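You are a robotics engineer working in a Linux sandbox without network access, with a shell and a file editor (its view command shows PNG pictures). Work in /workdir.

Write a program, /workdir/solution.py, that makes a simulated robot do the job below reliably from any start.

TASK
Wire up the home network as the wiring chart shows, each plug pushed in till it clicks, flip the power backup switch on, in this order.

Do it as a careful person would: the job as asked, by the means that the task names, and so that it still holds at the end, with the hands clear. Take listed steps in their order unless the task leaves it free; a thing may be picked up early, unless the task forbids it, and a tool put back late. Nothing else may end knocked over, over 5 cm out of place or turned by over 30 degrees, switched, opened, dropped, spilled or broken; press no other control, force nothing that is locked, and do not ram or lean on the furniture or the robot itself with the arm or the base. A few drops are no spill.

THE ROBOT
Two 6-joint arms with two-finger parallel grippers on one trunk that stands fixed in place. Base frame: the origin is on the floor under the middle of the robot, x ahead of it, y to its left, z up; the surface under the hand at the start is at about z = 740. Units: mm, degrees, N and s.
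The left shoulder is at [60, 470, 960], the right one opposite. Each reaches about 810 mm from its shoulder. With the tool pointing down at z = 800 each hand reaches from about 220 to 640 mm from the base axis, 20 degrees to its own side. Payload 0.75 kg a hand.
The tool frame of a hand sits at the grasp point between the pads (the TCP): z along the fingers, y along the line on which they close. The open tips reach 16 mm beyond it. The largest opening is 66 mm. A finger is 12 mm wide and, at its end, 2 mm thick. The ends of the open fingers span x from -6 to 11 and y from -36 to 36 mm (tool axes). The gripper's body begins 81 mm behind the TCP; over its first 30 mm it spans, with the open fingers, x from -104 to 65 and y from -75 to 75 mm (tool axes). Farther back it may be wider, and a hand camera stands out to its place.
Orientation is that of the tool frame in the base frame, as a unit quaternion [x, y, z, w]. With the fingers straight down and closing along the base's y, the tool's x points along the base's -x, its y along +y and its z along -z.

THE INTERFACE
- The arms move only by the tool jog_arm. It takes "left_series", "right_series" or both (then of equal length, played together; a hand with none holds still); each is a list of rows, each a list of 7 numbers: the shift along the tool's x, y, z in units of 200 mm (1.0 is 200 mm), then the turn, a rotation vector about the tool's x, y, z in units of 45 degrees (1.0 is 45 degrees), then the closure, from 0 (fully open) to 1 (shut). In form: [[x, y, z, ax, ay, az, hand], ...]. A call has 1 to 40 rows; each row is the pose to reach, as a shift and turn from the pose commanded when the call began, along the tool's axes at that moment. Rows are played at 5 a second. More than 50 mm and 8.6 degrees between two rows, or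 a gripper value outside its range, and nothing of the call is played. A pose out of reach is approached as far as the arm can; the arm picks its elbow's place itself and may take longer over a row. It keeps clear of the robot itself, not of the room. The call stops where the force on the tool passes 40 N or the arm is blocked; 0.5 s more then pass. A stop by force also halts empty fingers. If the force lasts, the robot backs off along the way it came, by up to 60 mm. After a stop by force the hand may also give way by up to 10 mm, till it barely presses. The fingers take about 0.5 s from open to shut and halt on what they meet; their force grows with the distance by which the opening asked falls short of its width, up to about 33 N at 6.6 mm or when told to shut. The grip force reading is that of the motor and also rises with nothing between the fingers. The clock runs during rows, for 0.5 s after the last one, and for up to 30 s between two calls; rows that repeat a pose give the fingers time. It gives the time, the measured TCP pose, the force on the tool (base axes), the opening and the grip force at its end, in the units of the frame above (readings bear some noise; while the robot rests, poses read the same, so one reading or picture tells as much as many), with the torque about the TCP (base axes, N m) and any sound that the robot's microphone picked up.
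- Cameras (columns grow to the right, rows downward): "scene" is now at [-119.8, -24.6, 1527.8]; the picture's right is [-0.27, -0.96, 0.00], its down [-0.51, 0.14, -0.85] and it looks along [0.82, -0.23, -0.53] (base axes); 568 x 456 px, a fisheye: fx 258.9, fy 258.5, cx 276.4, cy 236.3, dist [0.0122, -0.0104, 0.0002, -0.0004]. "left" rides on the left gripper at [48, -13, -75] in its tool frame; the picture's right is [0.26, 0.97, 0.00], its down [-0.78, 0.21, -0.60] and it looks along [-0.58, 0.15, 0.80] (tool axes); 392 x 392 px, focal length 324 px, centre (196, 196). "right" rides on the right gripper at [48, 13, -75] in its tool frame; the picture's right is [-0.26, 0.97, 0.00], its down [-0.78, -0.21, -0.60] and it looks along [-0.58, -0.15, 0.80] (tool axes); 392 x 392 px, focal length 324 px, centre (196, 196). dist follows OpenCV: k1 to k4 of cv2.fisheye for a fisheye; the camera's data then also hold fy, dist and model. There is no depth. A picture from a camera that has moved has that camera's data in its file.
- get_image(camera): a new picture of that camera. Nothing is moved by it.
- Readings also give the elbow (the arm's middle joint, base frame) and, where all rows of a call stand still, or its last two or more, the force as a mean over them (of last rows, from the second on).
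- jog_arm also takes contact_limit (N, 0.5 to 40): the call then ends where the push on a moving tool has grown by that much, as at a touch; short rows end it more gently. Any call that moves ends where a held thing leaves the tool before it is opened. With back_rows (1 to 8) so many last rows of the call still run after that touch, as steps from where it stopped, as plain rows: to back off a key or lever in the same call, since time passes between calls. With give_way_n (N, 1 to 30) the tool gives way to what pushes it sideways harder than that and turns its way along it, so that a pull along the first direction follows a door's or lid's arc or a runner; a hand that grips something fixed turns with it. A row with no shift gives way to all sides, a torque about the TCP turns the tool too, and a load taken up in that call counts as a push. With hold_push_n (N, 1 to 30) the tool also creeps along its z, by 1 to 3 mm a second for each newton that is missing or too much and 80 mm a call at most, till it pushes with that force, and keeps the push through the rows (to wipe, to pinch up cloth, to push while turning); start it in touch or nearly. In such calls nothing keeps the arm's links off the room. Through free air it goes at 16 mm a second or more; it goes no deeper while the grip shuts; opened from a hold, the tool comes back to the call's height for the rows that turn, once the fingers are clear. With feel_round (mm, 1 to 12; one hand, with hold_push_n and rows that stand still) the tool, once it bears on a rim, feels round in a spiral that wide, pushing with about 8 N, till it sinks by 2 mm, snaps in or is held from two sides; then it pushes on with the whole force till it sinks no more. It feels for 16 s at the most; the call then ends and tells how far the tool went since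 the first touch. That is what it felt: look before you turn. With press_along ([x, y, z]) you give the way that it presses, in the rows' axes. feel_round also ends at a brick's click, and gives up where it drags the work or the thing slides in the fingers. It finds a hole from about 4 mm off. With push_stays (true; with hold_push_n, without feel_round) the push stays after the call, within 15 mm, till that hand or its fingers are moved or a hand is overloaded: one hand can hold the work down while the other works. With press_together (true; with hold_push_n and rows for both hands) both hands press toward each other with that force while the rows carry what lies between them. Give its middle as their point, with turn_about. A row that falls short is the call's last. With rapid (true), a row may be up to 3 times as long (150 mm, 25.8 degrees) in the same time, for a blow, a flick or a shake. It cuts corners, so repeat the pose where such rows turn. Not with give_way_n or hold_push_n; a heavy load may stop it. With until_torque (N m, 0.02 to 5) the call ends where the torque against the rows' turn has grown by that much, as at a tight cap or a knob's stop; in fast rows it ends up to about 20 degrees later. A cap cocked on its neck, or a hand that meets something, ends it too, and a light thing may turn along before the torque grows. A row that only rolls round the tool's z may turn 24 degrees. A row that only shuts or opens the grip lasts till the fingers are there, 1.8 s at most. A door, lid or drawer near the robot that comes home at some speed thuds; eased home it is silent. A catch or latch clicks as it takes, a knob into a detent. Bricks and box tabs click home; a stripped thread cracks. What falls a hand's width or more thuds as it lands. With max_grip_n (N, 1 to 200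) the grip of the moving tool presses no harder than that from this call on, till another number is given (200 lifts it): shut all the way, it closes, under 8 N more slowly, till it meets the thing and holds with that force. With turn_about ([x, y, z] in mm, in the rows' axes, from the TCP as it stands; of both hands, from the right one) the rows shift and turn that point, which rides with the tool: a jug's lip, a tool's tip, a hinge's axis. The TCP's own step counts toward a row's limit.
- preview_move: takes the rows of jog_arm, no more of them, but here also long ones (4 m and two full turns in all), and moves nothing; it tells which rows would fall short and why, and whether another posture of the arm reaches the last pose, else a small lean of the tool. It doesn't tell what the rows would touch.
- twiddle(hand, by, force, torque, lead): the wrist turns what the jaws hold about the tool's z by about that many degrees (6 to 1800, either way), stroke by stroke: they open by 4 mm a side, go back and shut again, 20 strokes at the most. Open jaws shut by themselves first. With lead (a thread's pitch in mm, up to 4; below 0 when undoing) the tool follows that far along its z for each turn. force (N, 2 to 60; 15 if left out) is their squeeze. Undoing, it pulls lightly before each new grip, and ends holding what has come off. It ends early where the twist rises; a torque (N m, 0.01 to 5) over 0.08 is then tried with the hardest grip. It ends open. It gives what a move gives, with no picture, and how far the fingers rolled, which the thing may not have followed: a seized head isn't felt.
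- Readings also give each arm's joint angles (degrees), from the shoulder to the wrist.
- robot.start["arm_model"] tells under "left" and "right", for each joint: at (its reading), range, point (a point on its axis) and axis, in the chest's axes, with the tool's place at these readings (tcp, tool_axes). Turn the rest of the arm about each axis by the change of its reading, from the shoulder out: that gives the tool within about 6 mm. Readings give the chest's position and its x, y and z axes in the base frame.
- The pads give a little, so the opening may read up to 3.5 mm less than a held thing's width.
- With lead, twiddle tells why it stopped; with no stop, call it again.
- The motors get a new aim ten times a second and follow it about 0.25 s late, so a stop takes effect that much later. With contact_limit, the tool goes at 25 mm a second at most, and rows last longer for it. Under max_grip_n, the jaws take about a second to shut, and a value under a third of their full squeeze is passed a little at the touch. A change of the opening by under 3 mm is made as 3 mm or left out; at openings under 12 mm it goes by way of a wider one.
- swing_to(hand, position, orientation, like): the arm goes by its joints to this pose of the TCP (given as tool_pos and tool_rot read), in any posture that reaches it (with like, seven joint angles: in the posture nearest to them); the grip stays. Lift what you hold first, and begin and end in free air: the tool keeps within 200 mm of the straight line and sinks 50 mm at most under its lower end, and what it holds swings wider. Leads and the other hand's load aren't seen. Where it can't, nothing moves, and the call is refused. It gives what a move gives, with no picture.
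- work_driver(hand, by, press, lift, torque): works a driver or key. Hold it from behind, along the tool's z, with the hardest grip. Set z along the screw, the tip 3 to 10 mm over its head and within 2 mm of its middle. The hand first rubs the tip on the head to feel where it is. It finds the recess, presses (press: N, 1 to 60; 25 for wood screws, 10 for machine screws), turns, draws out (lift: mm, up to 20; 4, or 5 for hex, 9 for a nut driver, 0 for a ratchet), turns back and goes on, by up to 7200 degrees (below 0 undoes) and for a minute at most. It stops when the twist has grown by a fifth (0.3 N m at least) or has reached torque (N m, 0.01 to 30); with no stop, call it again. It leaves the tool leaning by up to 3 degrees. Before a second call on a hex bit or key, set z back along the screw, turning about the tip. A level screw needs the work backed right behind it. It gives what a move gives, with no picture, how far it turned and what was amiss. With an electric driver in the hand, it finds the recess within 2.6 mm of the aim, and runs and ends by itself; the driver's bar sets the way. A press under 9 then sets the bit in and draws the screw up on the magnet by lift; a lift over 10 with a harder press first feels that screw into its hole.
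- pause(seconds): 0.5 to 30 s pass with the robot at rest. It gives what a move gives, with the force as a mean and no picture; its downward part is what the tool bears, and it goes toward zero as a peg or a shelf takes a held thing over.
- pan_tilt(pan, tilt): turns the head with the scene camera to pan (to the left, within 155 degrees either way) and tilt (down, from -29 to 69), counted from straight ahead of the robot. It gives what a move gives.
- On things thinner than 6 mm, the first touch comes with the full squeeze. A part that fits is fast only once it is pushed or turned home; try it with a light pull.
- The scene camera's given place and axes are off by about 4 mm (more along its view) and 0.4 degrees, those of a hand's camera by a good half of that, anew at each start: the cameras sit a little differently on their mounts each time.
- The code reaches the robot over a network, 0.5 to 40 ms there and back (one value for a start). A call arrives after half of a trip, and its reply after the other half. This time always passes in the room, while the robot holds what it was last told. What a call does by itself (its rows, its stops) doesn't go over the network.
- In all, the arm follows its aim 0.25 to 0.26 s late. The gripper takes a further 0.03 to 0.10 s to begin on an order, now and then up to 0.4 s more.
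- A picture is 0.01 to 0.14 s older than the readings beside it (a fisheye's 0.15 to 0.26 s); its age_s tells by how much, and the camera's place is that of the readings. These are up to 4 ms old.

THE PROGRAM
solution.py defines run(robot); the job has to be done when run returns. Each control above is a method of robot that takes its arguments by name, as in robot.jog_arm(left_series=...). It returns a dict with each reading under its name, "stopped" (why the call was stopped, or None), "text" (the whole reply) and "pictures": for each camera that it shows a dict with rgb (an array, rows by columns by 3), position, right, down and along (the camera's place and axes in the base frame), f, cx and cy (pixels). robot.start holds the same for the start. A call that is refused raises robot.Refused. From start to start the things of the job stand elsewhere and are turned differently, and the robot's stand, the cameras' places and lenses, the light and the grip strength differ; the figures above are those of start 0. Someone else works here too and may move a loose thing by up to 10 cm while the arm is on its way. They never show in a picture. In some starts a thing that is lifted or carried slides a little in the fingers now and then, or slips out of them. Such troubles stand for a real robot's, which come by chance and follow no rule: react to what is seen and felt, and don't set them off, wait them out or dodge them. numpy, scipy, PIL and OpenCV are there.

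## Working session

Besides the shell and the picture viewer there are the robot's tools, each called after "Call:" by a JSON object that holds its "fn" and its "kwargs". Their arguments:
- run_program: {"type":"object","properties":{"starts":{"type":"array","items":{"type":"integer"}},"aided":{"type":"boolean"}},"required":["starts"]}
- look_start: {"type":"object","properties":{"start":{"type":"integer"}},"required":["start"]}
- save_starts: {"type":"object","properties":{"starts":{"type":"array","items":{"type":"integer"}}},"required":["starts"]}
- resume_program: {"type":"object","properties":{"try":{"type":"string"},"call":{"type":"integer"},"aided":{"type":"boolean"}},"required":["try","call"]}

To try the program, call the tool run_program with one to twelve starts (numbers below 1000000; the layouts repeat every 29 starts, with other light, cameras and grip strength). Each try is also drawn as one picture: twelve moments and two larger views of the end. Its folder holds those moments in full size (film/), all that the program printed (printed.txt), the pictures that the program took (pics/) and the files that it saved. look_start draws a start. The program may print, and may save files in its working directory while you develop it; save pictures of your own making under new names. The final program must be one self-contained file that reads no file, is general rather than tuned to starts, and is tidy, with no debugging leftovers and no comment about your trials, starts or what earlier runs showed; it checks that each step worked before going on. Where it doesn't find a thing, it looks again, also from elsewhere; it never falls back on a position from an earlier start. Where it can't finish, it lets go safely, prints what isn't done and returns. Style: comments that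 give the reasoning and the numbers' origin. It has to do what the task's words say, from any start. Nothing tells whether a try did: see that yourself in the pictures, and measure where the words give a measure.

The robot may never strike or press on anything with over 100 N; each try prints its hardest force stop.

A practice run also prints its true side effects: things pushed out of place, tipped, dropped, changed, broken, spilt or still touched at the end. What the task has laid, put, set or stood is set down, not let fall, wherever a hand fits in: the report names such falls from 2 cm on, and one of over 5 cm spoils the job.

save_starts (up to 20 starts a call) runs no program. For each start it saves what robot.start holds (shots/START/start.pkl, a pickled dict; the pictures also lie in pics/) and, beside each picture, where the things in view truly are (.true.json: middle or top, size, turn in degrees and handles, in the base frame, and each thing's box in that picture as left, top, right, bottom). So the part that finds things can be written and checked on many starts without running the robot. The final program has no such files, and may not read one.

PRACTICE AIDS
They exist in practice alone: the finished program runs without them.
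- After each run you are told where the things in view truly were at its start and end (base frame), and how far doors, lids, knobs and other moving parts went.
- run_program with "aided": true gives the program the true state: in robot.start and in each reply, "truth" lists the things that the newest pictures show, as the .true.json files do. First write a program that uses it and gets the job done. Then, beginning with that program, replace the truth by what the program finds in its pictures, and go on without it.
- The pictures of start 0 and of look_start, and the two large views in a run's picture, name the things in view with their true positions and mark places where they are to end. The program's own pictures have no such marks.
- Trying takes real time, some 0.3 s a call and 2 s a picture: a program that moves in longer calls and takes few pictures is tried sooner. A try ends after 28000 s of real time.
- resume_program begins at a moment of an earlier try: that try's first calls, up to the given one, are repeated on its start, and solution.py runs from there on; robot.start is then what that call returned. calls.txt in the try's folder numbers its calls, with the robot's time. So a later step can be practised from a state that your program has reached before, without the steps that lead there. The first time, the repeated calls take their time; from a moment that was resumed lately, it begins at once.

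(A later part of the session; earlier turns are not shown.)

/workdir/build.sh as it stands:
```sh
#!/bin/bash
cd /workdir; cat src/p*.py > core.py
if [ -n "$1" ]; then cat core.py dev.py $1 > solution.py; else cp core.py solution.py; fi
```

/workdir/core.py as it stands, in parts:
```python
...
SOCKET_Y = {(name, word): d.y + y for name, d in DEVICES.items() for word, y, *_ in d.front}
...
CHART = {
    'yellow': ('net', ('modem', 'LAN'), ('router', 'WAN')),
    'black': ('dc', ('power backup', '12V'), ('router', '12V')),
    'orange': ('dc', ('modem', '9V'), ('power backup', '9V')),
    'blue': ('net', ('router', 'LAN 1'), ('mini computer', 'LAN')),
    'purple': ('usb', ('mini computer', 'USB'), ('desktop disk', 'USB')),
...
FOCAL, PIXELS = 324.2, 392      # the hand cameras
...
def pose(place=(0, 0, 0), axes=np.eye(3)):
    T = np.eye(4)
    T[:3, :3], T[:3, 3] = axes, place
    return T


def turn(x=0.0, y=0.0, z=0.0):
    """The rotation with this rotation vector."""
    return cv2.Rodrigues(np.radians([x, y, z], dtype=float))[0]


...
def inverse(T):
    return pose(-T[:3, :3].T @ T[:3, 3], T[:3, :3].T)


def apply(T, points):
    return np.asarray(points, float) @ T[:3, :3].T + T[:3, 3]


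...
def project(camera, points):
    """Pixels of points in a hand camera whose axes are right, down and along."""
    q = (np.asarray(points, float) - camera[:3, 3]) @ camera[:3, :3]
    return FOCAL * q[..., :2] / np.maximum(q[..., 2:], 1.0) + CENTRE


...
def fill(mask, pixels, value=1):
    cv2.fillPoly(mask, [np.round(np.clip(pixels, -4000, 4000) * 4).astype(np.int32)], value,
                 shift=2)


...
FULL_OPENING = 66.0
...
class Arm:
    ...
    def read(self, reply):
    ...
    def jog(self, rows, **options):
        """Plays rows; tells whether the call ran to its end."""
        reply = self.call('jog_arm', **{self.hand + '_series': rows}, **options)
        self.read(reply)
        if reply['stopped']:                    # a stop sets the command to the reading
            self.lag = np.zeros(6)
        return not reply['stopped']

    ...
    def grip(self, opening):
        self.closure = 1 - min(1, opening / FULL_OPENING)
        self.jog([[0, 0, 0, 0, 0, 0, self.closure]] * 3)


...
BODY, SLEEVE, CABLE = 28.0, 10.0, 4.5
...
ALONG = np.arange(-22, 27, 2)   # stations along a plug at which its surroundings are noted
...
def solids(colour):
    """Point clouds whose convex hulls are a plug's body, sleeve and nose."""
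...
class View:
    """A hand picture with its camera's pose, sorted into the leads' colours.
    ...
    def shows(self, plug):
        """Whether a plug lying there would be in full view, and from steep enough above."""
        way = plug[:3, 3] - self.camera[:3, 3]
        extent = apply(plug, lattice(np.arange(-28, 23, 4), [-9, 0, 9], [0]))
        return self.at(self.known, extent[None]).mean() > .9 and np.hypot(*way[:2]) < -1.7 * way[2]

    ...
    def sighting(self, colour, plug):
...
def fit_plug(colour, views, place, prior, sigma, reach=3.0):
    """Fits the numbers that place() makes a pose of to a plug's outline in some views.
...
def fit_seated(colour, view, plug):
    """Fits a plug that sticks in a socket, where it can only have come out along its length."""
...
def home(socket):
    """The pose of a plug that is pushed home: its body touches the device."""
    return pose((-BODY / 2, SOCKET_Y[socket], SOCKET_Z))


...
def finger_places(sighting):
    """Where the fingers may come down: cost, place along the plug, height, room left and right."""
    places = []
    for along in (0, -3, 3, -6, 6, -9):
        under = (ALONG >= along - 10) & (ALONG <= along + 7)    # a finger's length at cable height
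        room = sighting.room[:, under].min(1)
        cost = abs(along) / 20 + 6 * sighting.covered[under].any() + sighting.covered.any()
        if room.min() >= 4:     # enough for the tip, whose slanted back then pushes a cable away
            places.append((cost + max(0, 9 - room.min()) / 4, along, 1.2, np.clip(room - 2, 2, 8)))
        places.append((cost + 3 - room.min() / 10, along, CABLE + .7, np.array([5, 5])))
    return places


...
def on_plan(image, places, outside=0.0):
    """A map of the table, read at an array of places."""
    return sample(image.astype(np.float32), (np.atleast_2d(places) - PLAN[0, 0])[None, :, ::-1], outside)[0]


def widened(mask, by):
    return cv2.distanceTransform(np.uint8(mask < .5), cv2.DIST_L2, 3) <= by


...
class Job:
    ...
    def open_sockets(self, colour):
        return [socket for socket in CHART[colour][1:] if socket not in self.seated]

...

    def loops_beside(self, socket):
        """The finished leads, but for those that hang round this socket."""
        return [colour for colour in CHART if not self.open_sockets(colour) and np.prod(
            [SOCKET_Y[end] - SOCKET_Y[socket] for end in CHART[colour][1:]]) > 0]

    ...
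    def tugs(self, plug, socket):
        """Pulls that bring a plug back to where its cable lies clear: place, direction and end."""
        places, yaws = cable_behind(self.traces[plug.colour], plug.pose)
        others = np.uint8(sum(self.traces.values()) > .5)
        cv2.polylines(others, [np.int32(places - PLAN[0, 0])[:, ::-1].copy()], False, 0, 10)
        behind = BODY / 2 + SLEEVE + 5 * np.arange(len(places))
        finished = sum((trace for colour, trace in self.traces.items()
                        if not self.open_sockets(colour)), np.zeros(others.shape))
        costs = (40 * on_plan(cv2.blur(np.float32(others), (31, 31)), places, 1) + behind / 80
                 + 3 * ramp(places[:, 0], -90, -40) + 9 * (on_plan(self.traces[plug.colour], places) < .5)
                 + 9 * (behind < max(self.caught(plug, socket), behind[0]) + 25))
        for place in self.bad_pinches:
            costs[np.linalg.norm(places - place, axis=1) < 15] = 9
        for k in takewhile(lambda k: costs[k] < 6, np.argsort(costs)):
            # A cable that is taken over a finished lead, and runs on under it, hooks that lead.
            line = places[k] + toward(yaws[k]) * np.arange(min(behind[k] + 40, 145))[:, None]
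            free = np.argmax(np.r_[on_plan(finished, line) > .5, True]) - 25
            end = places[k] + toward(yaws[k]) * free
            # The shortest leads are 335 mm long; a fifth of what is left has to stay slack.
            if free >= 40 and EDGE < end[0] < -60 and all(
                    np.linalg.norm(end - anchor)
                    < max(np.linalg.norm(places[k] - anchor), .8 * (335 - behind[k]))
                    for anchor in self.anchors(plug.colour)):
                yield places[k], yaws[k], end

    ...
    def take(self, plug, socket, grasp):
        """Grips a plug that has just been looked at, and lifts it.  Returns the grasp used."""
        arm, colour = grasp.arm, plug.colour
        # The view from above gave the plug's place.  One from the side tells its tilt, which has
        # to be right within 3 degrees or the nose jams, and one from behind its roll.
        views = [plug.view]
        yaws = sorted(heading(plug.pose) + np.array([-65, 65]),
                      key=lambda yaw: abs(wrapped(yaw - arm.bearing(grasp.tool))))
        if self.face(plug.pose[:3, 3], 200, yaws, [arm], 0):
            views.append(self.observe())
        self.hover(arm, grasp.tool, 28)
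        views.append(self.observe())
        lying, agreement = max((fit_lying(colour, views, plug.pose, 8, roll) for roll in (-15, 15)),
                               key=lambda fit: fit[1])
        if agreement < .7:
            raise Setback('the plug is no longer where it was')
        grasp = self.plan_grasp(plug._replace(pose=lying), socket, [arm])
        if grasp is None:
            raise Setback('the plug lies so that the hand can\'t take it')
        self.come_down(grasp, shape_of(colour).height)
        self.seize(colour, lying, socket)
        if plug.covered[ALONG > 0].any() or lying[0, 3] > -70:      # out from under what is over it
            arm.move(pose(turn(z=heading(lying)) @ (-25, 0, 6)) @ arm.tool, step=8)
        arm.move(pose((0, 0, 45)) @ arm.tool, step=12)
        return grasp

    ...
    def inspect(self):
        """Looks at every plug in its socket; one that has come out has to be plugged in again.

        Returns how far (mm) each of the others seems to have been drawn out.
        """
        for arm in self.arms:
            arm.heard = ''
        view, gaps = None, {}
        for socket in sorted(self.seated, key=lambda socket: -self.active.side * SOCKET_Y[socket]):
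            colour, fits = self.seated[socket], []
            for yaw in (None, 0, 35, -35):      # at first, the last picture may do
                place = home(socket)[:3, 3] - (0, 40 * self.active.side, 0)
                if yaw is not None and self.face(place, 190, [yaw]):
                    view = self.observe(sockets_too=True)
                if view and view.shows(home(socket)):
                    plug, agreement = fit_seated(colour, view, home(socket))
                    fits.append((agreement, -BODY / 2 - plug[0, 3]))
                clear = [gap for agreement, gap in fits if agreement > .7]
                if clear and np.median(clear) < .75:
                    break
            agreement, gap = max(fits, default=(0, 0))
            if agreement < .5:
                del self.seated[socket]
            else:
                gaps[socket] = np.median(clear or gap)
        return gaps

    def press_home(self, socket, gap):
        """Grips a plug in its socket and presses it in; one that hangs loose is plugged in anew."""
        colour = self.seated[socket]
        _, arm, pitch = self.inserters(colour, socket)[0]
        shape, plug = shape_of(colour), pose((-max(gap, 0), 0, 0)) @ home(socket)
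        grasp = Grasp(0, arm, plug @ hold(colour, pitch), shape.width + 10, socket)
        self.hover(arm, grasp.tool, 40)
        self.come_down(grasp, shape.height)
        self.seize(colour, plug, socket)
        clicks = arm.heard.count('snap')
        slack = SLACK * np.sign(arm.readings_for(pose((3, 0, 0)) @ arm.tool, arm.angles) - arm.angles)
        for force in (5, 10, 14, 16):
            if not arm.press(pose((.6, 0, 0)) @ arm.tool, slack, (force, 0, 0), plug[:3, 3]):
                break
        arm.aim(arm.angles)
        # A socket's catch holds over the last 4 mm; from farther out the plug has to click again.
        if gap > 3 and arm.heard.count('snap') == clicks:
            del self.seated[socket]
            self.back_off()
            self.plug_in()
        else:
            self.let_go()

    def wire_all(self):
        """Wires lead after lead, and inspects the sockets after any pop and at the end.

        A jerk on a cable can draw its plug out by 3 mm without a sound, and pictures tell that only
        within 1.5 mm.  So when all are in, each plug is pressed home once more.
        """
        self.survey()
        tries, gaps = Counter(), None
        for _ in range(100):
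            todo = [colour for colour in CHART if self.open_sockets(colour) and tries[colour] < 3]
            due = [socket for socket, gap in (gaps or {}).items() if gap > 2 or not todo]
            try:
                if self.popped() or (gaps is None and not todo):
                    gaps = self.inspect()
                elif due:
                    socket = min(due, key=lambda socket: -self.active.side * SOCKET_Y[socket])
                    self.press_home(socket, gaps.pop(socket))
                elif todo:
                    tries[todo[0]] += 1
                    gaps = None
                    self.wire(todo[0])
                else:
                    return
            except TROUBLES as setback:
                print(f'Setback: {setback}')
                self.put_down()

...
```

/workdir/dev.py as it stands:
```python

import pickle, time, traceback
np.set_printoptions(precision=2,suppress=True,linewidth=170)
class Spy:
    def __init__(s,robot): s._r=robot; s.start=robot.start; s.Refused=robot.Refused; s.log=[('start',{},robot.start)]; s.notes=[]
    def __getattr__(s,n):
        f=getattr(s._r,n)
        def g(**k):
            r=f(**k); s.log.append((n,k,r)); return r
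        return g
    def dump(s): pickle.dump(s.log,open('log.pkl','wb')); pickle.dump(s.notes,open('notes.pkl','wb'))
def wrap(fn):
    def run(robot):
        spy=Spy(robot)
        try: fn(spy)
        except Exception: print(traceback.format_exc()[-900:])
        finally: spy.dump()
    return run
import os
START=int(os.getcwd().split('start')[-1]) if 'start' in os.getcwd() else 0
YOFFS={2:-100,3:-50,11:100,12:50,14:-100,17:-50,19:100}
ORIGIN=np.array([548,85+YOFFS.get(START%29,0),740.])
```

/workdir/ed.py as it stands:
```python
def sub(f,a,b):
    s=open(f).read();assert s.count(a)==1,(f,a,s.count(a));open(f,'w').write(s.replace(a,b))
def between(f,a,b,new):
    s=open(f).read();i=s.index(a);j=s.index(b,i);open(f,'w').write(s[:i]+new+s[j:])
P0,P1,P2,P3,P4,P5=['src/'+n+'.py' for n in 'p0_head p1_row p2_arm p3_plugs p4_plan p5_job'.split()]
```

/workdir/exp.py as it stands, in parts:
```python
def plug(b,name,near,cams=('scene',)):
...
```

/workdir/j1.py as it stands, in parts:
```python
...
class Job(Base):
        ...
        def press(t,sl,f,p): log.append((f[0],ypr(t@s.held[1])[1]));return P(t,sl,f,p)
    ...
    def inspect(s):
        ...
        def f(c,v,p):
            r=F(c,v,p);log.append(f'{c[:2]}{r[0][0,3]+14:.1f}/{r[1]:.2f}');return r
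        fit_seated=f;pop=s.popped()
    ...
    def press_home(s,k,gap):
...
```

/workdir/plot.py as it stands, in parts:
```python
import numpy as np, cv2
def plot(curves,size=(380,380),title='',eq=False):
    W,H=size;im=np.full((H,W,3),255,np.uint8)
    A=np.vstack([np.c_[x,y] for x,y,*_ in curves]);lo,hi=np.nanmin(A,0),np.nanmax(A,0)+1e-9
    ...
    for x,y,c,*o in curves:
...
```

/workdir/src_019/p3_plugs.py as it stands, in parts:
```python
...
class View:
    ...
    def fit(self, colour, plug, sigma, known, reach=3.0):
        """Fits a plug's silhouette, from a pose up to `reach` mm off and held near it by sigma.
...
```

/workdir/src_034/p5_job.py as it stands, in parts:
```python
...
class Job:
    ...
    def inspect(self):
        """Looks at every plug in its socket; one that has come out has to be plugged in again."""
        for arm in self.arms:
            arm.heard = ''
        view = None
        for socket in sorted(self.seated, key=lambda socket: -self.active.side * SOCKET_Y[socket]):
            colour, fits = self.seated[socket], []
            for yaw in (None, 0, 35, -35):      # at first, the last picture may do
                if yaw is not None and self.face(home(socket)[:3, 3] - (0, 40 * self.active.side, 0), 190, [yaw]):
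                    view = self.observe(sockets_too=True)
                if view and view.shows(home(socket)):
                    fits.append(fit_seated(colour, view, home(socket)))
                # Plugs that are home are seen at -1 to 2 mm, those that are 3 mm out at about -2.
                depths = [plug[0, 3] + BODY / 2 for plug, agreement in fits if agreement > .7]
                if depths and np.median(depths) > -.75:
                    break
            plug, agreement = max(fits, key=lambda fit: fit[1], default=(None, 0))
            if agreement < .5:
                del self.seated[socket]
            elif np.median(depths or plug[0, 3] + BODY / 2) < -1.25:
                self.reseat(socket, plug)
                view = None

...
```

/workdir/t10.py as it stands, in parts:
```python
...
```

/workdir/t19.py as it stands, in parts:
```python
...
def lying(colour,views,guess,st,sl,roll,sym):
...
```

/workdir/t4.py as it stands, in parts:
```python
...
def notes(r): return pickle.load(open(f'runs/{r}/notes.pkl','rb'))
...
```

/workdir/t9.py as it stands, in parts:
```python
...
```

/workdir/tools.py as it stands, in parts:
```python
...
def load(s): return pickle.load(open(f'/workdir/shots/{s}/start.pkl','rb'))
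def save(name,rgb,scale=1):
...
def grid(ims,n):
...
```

```bash
cd /workdir; grep -n "" runs/035_start12/trace.txt | sed -n '8,34p' | cut -c1-190; python t9.py 035_start12 300 315 319 321 324 345; python t10.py 035_start12 330 342
```

```text
8:[141]   lies [0 0 1] err [-0.9 -0.5  1.3  0. ] (('modem', 'LAN'), 30)
9:[155]   held w13.3 d [ 0.1  0.   0.1  0.3 -0.3] err [-0.4 -0.7  0.3  2. ]
10:[179]   push home [0. 0.] [-0.1  0.8] x -0.7 F10 tilt0
11:[185] TAKE black [-80. 250.] yaw -5 cost 0.0 x0.7 left p22 66 room [13 14] cov 0 end 1
12:[192]   lies [-5  2  3] err [-0.2 -0.5  0.6  2. ] (('router', '12V'), 28)
13:[205]   lay LIFT (-243, 281, -70, 0) (-130, 27, -60, 0) [-200  256]
14:[208]   held w10.4 d [ 0.3 -0.1  0.4 -1.   0.5] err [-0.1 -0.2  0.5  3. ]
15:[233]   push home [0. 0.] [-0.1 -0.3] x -0.0 F18 tilt0
16:[242] TAKE black [-97. 249.] yaw 38 cost 0.0 x0.0 left p22 135 room [ 7 14] cov 0 end 2
17:[249]   lies [38  1  5] err [0.6 0.5 0.1 1. ] (('power backup', '12V'), 28)
18:[258]   SETBACK the fingers closed to 0.0 mm on the plug
19:[267] TAKE black [-117.  267.] yaw 54 cost 7.2 x0.0 left p22 135 room [14  0] cov 10 end 2
20:[274]   lies [54  3 -3] err [ 0.1 -0.3  1.1  1. ] (('power backup', '12V'), 28)
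21:[287]   held w10.4 d [-0.4  0.  -0.5 -0.1 -1. ] err [ 1.1  0.1  0.2 -2. ]
22:[312]   push home [0. 0.] [-0.2 -0.1] x 0.7 F15 tilt0
23:[319] TAKE orange [-97.  94.] yaw -34 cost 0.0 x0.8 left p22 256 room [14  5] cov 0 end 1
24:[326]   lies [-33   1   4] err [-0.1 -0.4  0.5  0. ] (('modem', '9V'), 28)
25:[337]   lay [-130.  312.] 49
26:[365] CHECK pop ye0.5/0.98 bl0.0/0.00 bl0.0/0.00 bl0.0/0.00 bl0.0/0.00 bl0.0/0.00 bl0.0/0.00 bl0.0/0.00 ye0.9/0.94 2
27:[394] DRAG black from call 366 left  [(-310, 40, -52), (-310, 40, -52), (-273, -85, -21)] -> [(-267, 68, 72), (-222, 69, 88)]
28:[397] TAKE black [-267.   68.] yaw 72 cost 0.0 x0.2 left p22 135 room [14  0] cov 0 end 1
29:[401]   lies [72 -1  4] err [1.4 1.1 0.  1. ] (('power backup', '12V'), 28)
30:[415]   lay LIFT (-220, -155, 0, -40) (-130, 174, 60, 0) [-200  -55]
31:[418]   held w10.4 d [0.  0.3 0.  0.6 0. ] err [ 1.1  0.9 -0.8  0. ]
32:[442]   push home [0. 0.] [-0.8 -0.8] x 0.8 F13 tilt0
33:[451] TAKE black [-209.  -88.] yaw -87 cost 0.0 x0.0 left p22 66 room [0 0] cov 0 end 2
34:[458]   lies [-87   4   4] err [ 0.8 -0.4  0.8  1. ] (('router', '12V'), 28)
330 3 cmd [-1.5  0.5 -4.4] pos [452.2 225.9 776.3] q [ 31.7  28.7 112.8   2.2  15.2  -2.9] F [ 3. -1.  4.]   
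331 3 cmd [-1.7  1.7 -7. ] pos [450.3 227.1 769.6] q [ 31.6  29.5 113.2   2.5  14.3  -3.3] F [ 2. -2.  4.]   
332 3 cmd [-0.8  1.1 -3.8] pos [449.3 228.7 763.8] q [ 31.6  30.2 113.2   2.2  14.   -2.9] F [-0. -0.  2.]   
333 3 cmd [-0.2  0.3 -1.6] pos [448.3 229.4 761.4] q [ 31.6  30.5 113.3   2.2  13.9  -2.9] F [-1.  1.  3.]   
334 3 cmd [0. 0. 0.] pos [448.6 230.2 761. ] q [ 31.4  30.6 113.2   2.7  14.   -3.3] F [-3.  0.  4.]   
335 6 cmd [ 6.  -3.9 61.4] pos [447.  230.8 804.5] q [ 31.4  24.  113.2   2.2  20.9  -3. ] F [ 0. -0. -6.]   
336 2 cmd [-0.  -0.   7.8] pos [446.3 231.1 811.7] q [ 31.4  22.9 113.2   2.2  22.   -3. ] F [ 1. -0. -6.]   
337 17 cmd [-52.8 -33.8 288.1] pos [421.4 236.5 935.6] q [ 36.4   6.5 109.  -10.8  45.7  26.4] F [ 1. -0.  3.] stopped in row 10 (left hand): the force on the tool passed its limit at 40 N (the reading pop, pop 
338 17 cmd [-188.6   75.  -128.2] pos [411.1 441.  809.8] q [ 15.   14.4 128.7 -36.6  31.9  94.7] F [ 1. -2.  3.]   
339 3 cmd [  2.1  -0.6 -31.6] pos [414.5 440.8 780.3] q [ 14.7  19.6 128.9 -43.1  26.9 102.1] F [ 1. -1.  2.]   
340 5 cmd [ -1.9  -1.7 -17.2] pos [413.1 439.4 763. ] q [ 15.2  22.8 129.  -48.1  25.  108.4] F [-0.  0.  2.]   
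341 4 cmd [-0.4  2.8 -5. ] pos [413.2 441.  758.9] q [ 15.   23.6 129.1 -50.1  24.6 110.1] F [ 1. -2.  6.]   
```

View /workdir/v/a.png

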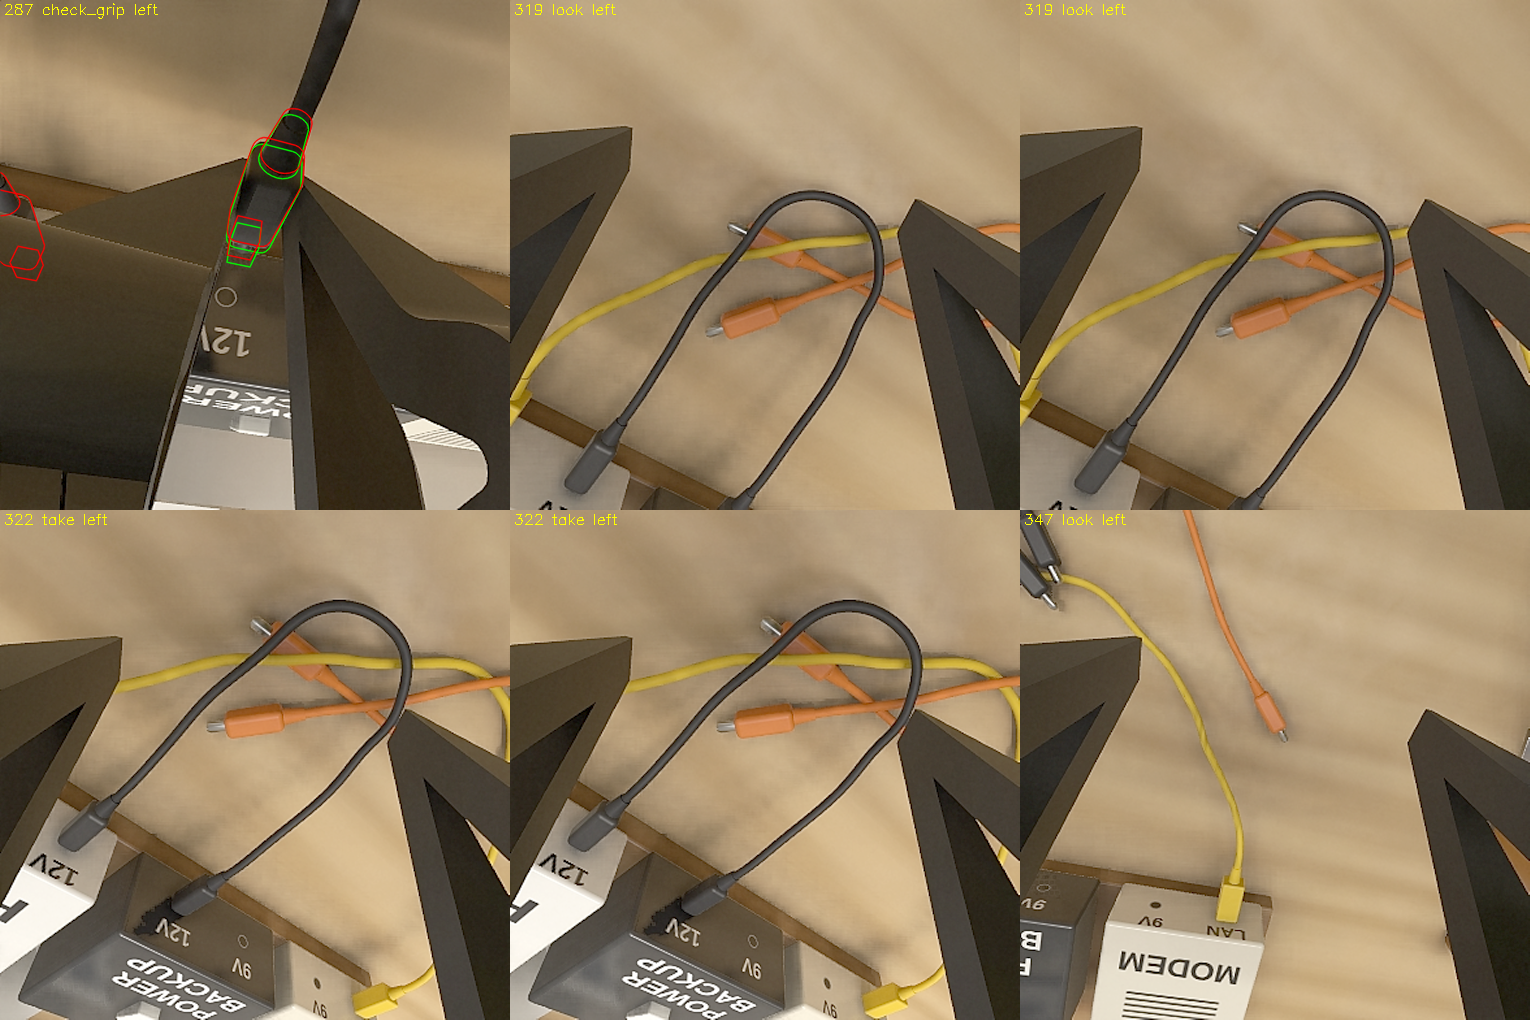

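```bash
cd /workdir; grep -n "" runs/035_start3/trace.txt | sed -n '/\[7[0-9][0-9]\]/,/\[11[0-9][0-9]\]/p' | cut -c1-170 | grep -v "held\|lies"; python t9.py 035_start3 789 817 842 860 950 974; python t10.py 035_start3 846 856 | cut -c1-150;python t10.py 035_start3 988 996 | cut -c1-150
```

```text
52:[706]   push home [-0.25  1.  ] [0.6 0.8] x -0.2 F16 tilt0
53:[713] TAKE green [ -60. -120.] yaw -14 cost 4.4 x0.0 right p22 -392.5 room [14  1] cov 0 end 1
55:[735]   lay LIFT (-205, -102, 0, -20) (-130, -432, -60, 0) [-200. -202.]
57:[770]   push home [0. 0.] [-0.8 -0.6] x 0.2 F21 tilt3
58:[808] DRAG tugs green from call 787 [(-158, -63, 91)] [[-162, -154], [-169, -199]] -> [(-157, -68, 87)]
59:[834] DRAG tugs green from call 815 [(-159, -63, 88)] [[-167, -164], [-174, -208]] -> [(-160, -114, 88)]
60:[859] DRAG tugs green from call 840 [(-161, -113, 87)] [[-178, -223], [-206, -340]] -> [(-176, -232, 78)]
61:[894] CHECK pop gr-0.3/0.90 pu-1.1/0.94 pu-1.3/0.95 pu-0.9/0.95 pu-1.3/0.93 pu0.0/0.00 pu0.0/0.00 pu0.0/0.00 bl0.1/0.94 bl1.3/0.93 ye-0.8/0.95 ye-0.8/0.95 ye-1.2/0.95 
62:[894] SWEEP purple 0
63:[897]   found [('pur', -59, -228), ('gre', -177, -233)]
64:[900] TAKE purple [ -59. -228.] yaw 45 cost 0.0 x0.0 right p22 -175 room [14 14] cov 0 end 2
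67:[943]   push home [0. 0.] [0.2 0.8] x -0.6 F16 tilt0
68:[950] TAKE green [-177. -229.] yaw 77 cost 3.8 x0.0 right p22 None room [2 0] cov 7 end 2
70:[965]   SETBACK the fingers closed to 11.1 mm on the plug
71:[974] TAKE green [-171. -228.] yaw 74 cost 3.8 x0.0 right p22 None room [0 0] cov 6 end 2
73:[991]   lay [-220. -224.] 90
74:[1026] CHECK pop gr-0.2/0.89 pu-2.5/0.86 pu-0.7/0.91 pu-0.4/0.90 pu0.0/0.00 pu0.0/0.00 pu0.0/0.00 bl0.3/0.94 bl1.4/0.94 ye-0.7/0.94 bl1.3/0.84 bl0.4/0.84 or0.5/0.94 or
75:[1026] SWEEP purple 0
76:[1029]   found [('pur', -162, -126), ('gre', -215, -226)]
77:[1032] TAKE purple [-162. -125.] yaw 73 cost 1.0 x0.0 right p22 -175 room [1 4] cov 3 end 2
80:[1075]   push home [0. 0.] [0.9 0.8] x -0.5 F14 tilt0
81:[1082] TAKE green [-216. -223.] yaw 87 cost 0.0 x0.0 right p22 -219 room [14 14] cov 0 end 2
846 3 cmd [ 0.9 -0.5 -3.5] pos [ 367.4 -181.   761. ] q [ 43.4  32.3 105.2  -0.4  40.1 -32.4] F [2. 2. 2.]   
847 3 cmd [ 0.   0.  -2.7] pos [ 367.9 -180.6  758.7] q [ 43.4  32.6 105.2  -0.4  39.5 -32.4] F [1. 1. 3.]   
848 3 cmd [-0.2 -0.2 -2.6] pos [ 367.2 -181.3  756.2] q [ 43.3  32.9 105.3  -0.4  39.4 -32.4] F [-1. -1.  4.]   
849 3 cmd [ 0.2  0.2 -2.3] pos [ 367.4 -181.3  756.1] q [ 43.3  32.9 105.3  -0.4  39.3 -32.5] F [-3. -4. 10.]   
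850 3 cmd [0. 0. 0.] pos [ 364.7 -179.9  755.7] q [ 43.6  32.9 105.4  -0.1  39.4 -32.5] F [-4. -2. 14.]   
851 5 cmd [ 7.7  3.2 50.1] pos [ 366.9 -183.5  785. ] q [ 43.2  29.  105.2  -0.4  43.9 -32.8] F [-1. -0. -5.]   
852 12 cmd [ -26.6 -117.     0.3] pos [ 346.2 -295.3  794.3] q [ 31.1  16.  126.5   0.7  33.7 -45.8] F [ 7.  5. -4.]  pop 
853 9 cmd [-11.   -7.9 -45.8] pos [ 343.2 -298.8  761. ] q [ 31.3  21.6 127.2  -0.6  28.4 -44.7] F [5. 2. 3.]   
854 3 cmd [0. 0. 0.] pos [ 344.2 -298.2  761.2] q [ 31.3  21.6 127.1  -0.5  28.2 -44.9] F [1. 1. 1.]   
855 7 cmd [-1.5  5.1 63.1] pos [ 331.  -301.5  808.8] q [ 32.   12.4 128.1  -0.5  37.9 -43.5] F [-0. -0. -6.]   
988 3 cmd [-0.4 -0.7 -3.9] pos [ 376.1 -192.7  764.5] q [ 36.4  27.2 118.4  32.   19.5 -65.1] F [-0.  1.  6.]   
989 3 cmd [0. 0. 0.] pos [ 375.8 -193.   763.7] q [ 36.4  27.3 118.4  32.2  19.5 -65.5] F [-1. -0.  6.]   
990 6 cmd [ -1.7 -21.1  19.6] pos [ 372.3 -216.2  771.5] q [ 33.6  24.2 122.5  35.2  19.4 -70.9] F [ 8.  4. -4.]   
991 6 cmd [ 0.8  2.1 47.1] pos [ 372.1 -217.1  815.8] q [ 33.5  17.  122.2  26.4  25.7 -61.4] F [ 4.  3. -6.]   
992 6 cmd [-53.8  12.6   2.5] pos [ 324.9 -190.3  818. ] q [ 38.4  15.4 124.8  34.9  28.6 -80. ] F [ 4.  4. -5.]  pop 
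993 4 cmd [  0.9  -4.5 -50.9] pos [ 326.8 -189.   781.2] q [ 38.2  21.7 125.2  44.9  23.3 -91.1] F [-0. -1.  3.]   
994 5 cmd [  4.    0.6 -14.6] pos [ 331.5 -189.9  766. ] q [ 37.9  24.5 124.7  48.5  21.3 -95.1] F [-1. -2.  6.]   
995 5 cmd [-6.3 -2.7 -7.8] pos [ 332.3 -190.8  762.7] q [ 37.9  25.  124.8  49.4  20.4 -96.4] F [ 3. -0. 10.]   
```

View /workdir/v/a.png

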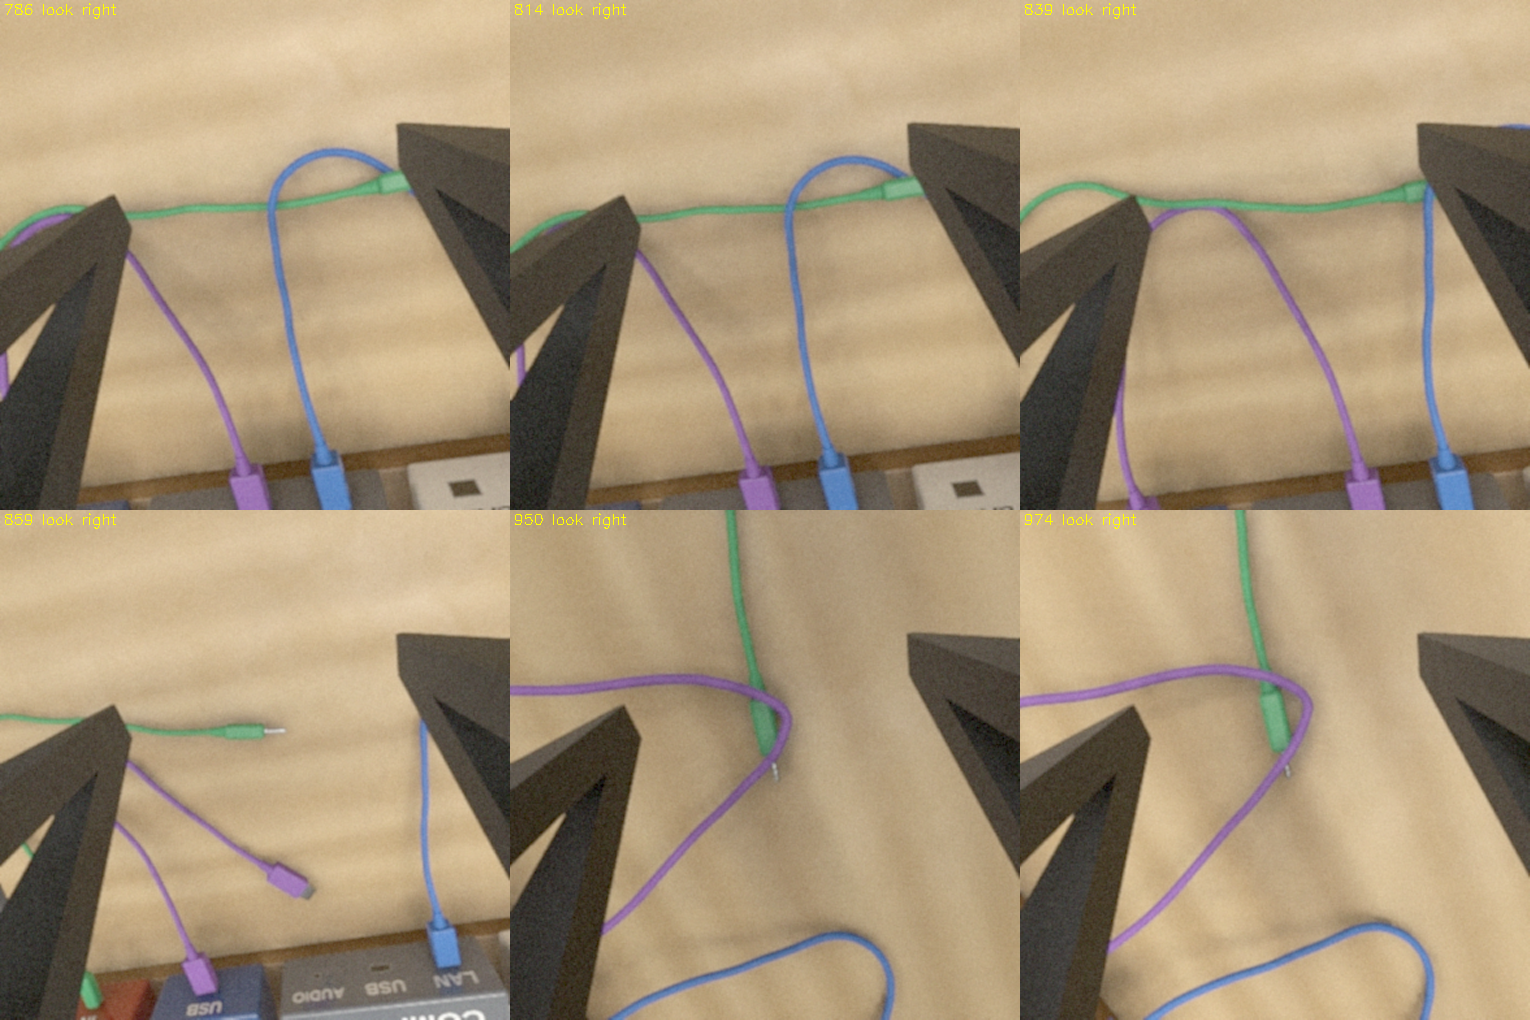

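```bash
cd /workdir; grep -n "def press_home\|def fit_seated\|commanded = \|def finished" src/*.py; cat > t45.py <<'EOF'
import pickle,numpy as np,core as C
R=pickle.load(open('seat3.pkl','rb'))
for m in (0,.01,.02,.03,.05):
    g=np.array([(true,(F[1] if F[1][1]>F[0][1]+m else F[0])[0],max(F[0][1],F[1][1])) for run,call,tag,s,c,true,x,a,F,sh,k,way in R if tag=='inspect'])
    h=g[(g[:,0]>-1.2)&(g[:,2]>.7)];o=g[g[:,0]<-2.6]
    print(m,len(h),'home seen <-.75,-2,-3:',[(h[:,1]<t).sum() for t in (-.75,-2,-3)],'out:',o[:,1].round(1))
EOF
python t45.py
```

```text
src/p3_plugs.py:262:def fit_seated(colour, view, plug):
src/p5_job.py:841:    def press_home(self, socket, gap):
0 1146 home seen <-.75,-2,-3: [np.int64(57), np.int64(14), np.int64(8)] out: [-2.1 -2.5 -2.1 -2.6 -1.6 -1.9 -1.6 -2.1  3.5 -4.1 -3.7 -6.6]
0.01 1146 home seen <-.75,-2,-3: [np.int64(34), np.int64(11), np.int64(8)] out: [-2.1 -2.5 -2.1 -2.4 -1.6 -1.9 -1.6 -2.1  3.5 -4.1 -3.7 -6.6]
0.02 1146 home seen <-.75,-2,-3: [np.int64(26), np.int64(10), np.int64(8)] out: [-2.1 -2.5 -2.1 -2.4 -1.6 -1.9 -1.6 -2.1  3.5 -4.1 -3.7 -6.6]
0.03 1146 home seen <-.75,-2,-3: [np.int64(22), np.int64(9), np.int64(8)] out: [-2.1 -1.9 -2.1 -2.4 -1.6 -1.9 -1.6 -2.1  3.5 -4.1 -3.7 -6.6]
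0.05 1146 home seen <-.75,-2,-3: [np.int64(18), np.int64(7), np.int64(6)] out: [-1.6 -1.9 -2.1 -2.4 -1.6 -1.9 -1.6 -1.4  3.5 -4.1 -3.7 -6.6]
```

```bash
cd /workdir; cat > e_d.py <<'EOF'
from ed import *
s=open(P3).read();s=s[:s.index("def fit_seated(")]+'''def fit_seated(colour, view, plug):
    """How far a plug is drawn out of the socket in which it had this pose, and the agreement."""
    # A glossy device mirrors the plug and makes it look longer, so its front end is left out.
    front, view = np.zeros((PIXELS, PIXELS), np.uint8), copy(view)
    fill(front, project(view.camera, apply(plug, [(7, -25, 0), (7, 25, 0), (50, 25, 0), (50, -25, 0)])))
    view.known = view.known & (front == 0)

    def hanging(gap, y, z, *angles):    # the farther out it is, the more it can turn in the mouth
        return plug @ pose((BODY / 2, y, z), turn(*angles)) @ pose((-BODY / 2 - gap, 0, 0))

    # The fit finds only a pose near its start.  The plug is taken to be out only if that fits better.
    fits = [(*fit_plug(colour, [view], hanging, (gap, 0, 0, 0, 0, 0),
                       (3, 1, .3, 1, 1 + gap / 2, 1 + gap), 4), gap) for gap in (0, 5, 9)]
    seen, agreement, _ = max(fits, key=lambda fit: fit[1] - .005 * fit[2])
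    return -(inverse(plug) @ seen)[0, 3], agreement
''';open(P3,'w').write(s)
sub(P2,"""        self.closure = 1 - min(1, opening / FULL_OPENING)
        self.jog([[0, 0, 0, 0, 0, 0, self.closure]] * 3)
""","""        self.closure, commanded = 1 - min(1, opening / FULL_OPENING), self.angles + self.lag
        if self.jog([[0, 0, 0, 0, 0, 0, self.closure]] * 3):
            self.lag = commanded - self.angles  # an arm that waits creeps up to its command
""")
between(P5,"                    plug, agreement = fit_seated(colour, view, home(socket))","        return gaps",'''                    fits.append(fit_seated(colour, view, home(socket)))
                # Plugs that are home agree by 0.8 (black ones) to 1, and seem up to 0.7 mm out.
                clear = [gap for gap, agreement in fits if agreement > .7]
                gap, agreement = max(fits, key=lambda fit: fit[1], default=(0, 0))
                if agreement > .85 and np.median(clear) < .75:
                    break
            if agreement < .5:
                del self.seated[socket]
            else:
                gaps[socket] = max(0, np.median(clear or gap))
''')
sub(P5,"pose((-max(gap, 0), 0, 0)) @ home(socket)","pose((-gap, 0, 0)) @ home(socket)")
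sub(P5,"shape.width + 10, socket)","shape.width + 10 + gap, socket)")
sub(P5,"        for force in (5, 10, 14, 16):\n","        for force in (5, 10, 14, 16) + (19, 21, 21) * int(gap > 1.5):\n")
sub(P5,"""            if not arm.press(pose((.6, 0, 0)) @ arm.tool, slack, (force, 0, 0), plug[:3, 3]):
                break
""","""            if not arm.press(pose((.6, 0, 0)) @ arm.tool, slack, (force, 0, 0), plug[:3, 3]):
                break
""")
# finished leads
sub(P5,"    def loops_beside(self, socket):",'''    def finished(self):
        """A map of the leads that are plugged in at both ends."""
        return sum(trace * (not self.open_sockets(colour)) for colour, trace in self.traces.items())

    def loops_beside(self, socket):''')
sub(P5,"""        finished = sum((trace for colour, trace in self.traces.items()
                        if not self.open_sockets(colour)), np.zeros(others.shape))
""","""        finished = self.finished()
""")
sub(P5,"                 + 9 * (behind < max(","                 + 9 * on_plan(widened(finished, 14), places)\n                 + 9 * (behind < max(")
sub(P5,"""        if plug.covered[ALONG > 0].any() or lying[0, 3] > -70:      # out from under what is over it
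""","""        # The nose is first drawn out from under whatever it might hook on its way up.
        if (plug.covered[ALONG > 0].any() or lying[0, 3] > -70
                or on_plan(widened(self.finished(), 15), apply(lying, (22, 0, 0))[:2])[0]):
""")
sub(P4,"""    places = []
    for along in (0, -3, 3, -6, 6, -9):
""","""    places, covered = [], sighting.covered
    pinned = covered[ALONG < -8].any() and covered[ALONG > 8].any()     # it can't slip out either way
    for along in (0, -3, 3, -6, 6, -9):
""")
sub(P4,"6 * sighting.covered[under].any() + sighting.covered.any()","6 * (covered[under].any() or pinned) + covered.any()")
sub('j1.py',"log.append(f'{c[:2]}{r[0][0,3]+14:.1f}/{r[1]:.2f}')","log.append(f'{c[:2]}{-r[0]:.1f}/{r[1]:.2f}')")
EOF
python e_d.py && ./build.sh j1.py && cat > t46.py <<'EOF'
import pickle,numpy as np,core as C
D=pickle.load(open('seat2.pkl','rb'));g=[]
for i,(run,call,tag,s,c,true,rgb,cam,free) in enumerate(D):
    if true>-2.6 and i%3: continue
    g.append((true,*C.fit_seated(c,C.View(rgb,cam,free,True),C.home(s))))
    if true<-2.6 or g[-1][1]>3: print(run,call,tag,c,np.round(g[-1],2))
g=np.array(g);h=g[(g[:,0]>-1.2)&(g[:,2]>.7)];print(len(h),[(h[:,1]>t).sum() for t in (.75,2,3)],(h[:,2]<.85).mean())
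EOF
python t46.py
```

```text
026_start14 827 inspect yellow [-0.5   3.46  0.96]
027_start14 918 inspect yellow [-0.5   3.03  0.97]
027_start16 936 look blue [-3.5   1.82  0.89]
027_start16 1006 look blue [-3.5   1.91  0.9 ]
027_start16 1076 look blue [-3.5   3.52  0.92]
027_start16 1122 inspect blue [-3.5   2.02  0.98]
027_start16 1124 inspect blue [-3.5   2.39  0.98]
028_start16 854 inspect orange [-3.    2.1   0.97]
028_start16 856 inspect orange [-3.    2.41  0.96]
028_start16 858 inspect orange [-3.    1.61  0.95]
030_start16 973 inspect orange [-3.    1.85  0.99]
030_start16 975 inspect orange [-3.    1.56  0.98]
030_start2 870 inspect blue [-3.5   2.09  0.96]
034_start1 906 inspect black [-3.   -3.46  0.61]
034_start1 908 inspect black [-3.    2.58  0.87]
034_start1 910 inspect black [-3.    1.21  0.89]
035_start2 892 inspect blue [-7.5   6.58  0.96]
379 [np.int64(6), np.int64(3), np.int64(2)] 0.09234828496042216
```

```bash
cd /workdir; cat > t41.py <<'EOF'
from t6 import *
ims=[]
for arg in sys.argv[1:]:
  run,col,y=arg.split(':');y=float(y)
  N=[n for n in notes(run) if n['tag']=='inspect']
  k=[s for s in C.CHART[col][1:] if C.SOCKET_Y[s]==y][0]
  for n in N:
    v=C.View(n['rgb'],n['camera'],n['free'],True)
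    if not v.shows(C.home(k)): continue
    g,a=C.fit_seated(col,v,C.home(k));print(run,n['call'],n['hand'],round(g,1),round(a,2))
    c=C.project(n['camera'],C.home(k)[:3,3]);S=3.5
    M=np.array([[S,0,190-S*c[0]],[0,S,190-S*c[1]]]);im=cv2.warpAffine(n['rgb'],M,(380,380),flags=cv2.INTER_CUBIC)
    im=(255*(im/255.)**.6).astype(np.uint8)
    for part in C.solids(col)[:2]:
        p=C.project(n['camera'],C.apply(C.home(k),part))*S+M[:,2]
        cv2.polylines(im,[np.round(cv2.convexHull(p.astype(np.float32))[:,0]*4).astype(np.int32)],True,(0,255,0),1,cv2.LINE_AA,2)
    cv2.putText(im,f"{n['call']} {g:.1f}",(3,14),0,.5,(255,0,0),1);ims.append(im)
save('a',grid(ims[:8],4))
EOF
python t41.py 035_start14:yellow:22 027_start14:yellow:22
```

```text
035_start14 810 left 2.0 0.96
035_start14 814 right 1.3 0.97
035_start14 817 left 0.9 0.96
035_start14 821 right 1.5 0.97
027_start14 918 left 3.0 0.97
027_start14 922 right 1.0 0.97
```

View /workdir/v/a.png

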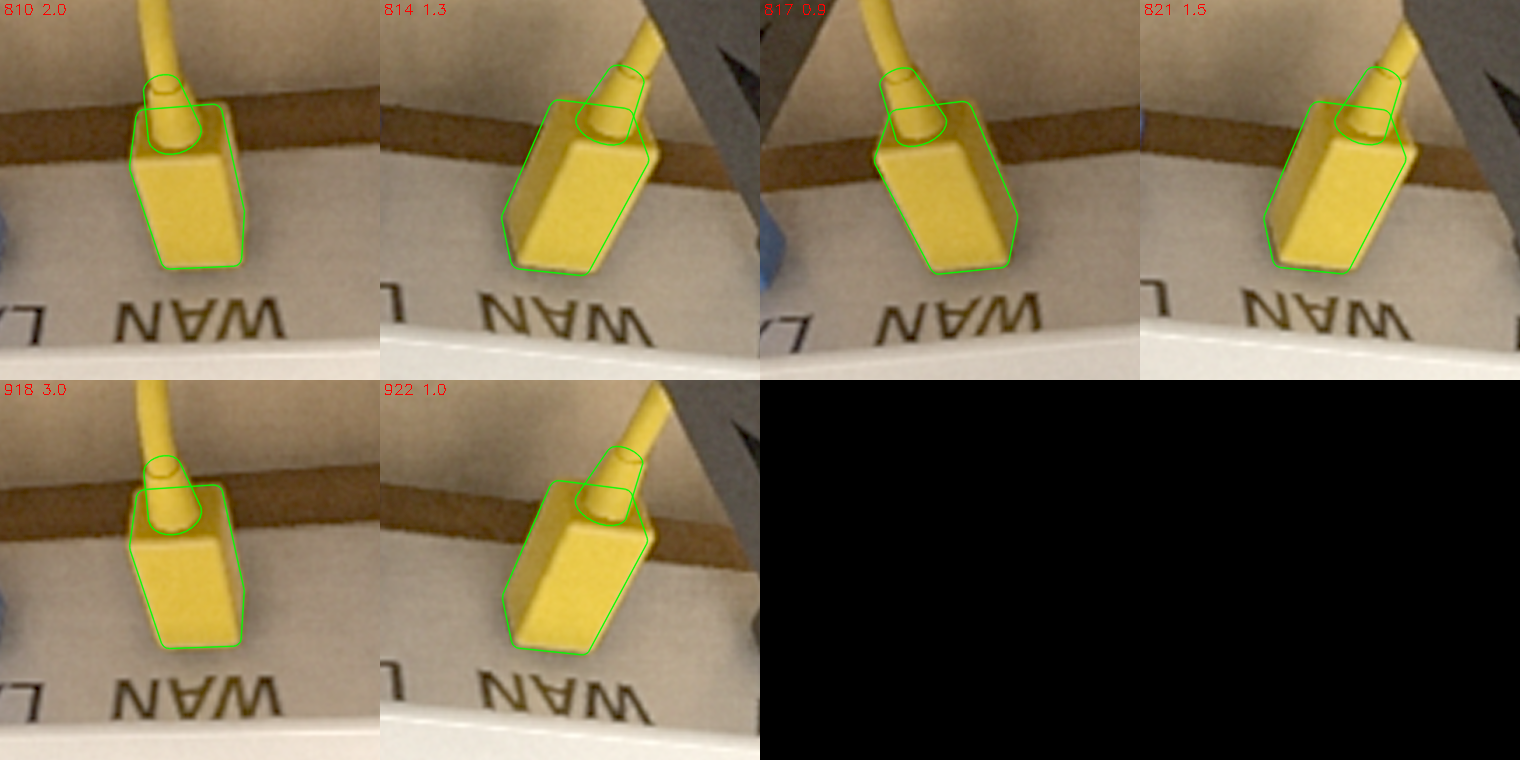

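```bash
cd /workdir; python - <<'EOF'
from ed import *
sub(P5,"""            due = [socket for socket, gap in (gaps or {}).items() if gap > 2 or not todo]
""","""            due = [socket for socket, gap in (gaps or {}).items()
                   if (gap > 2 or not todo) and tries[socket] < 4]
""")
sub(P5,"""                    self.press_home(socket, gaps.pop(socket))
""","""                    tries[socket] += 1
                    self.press_home(socket, gaps.pop(socket))
""")
EOF
./build.sh j1.py; python -c "import core"
```

```text
(no output)
```

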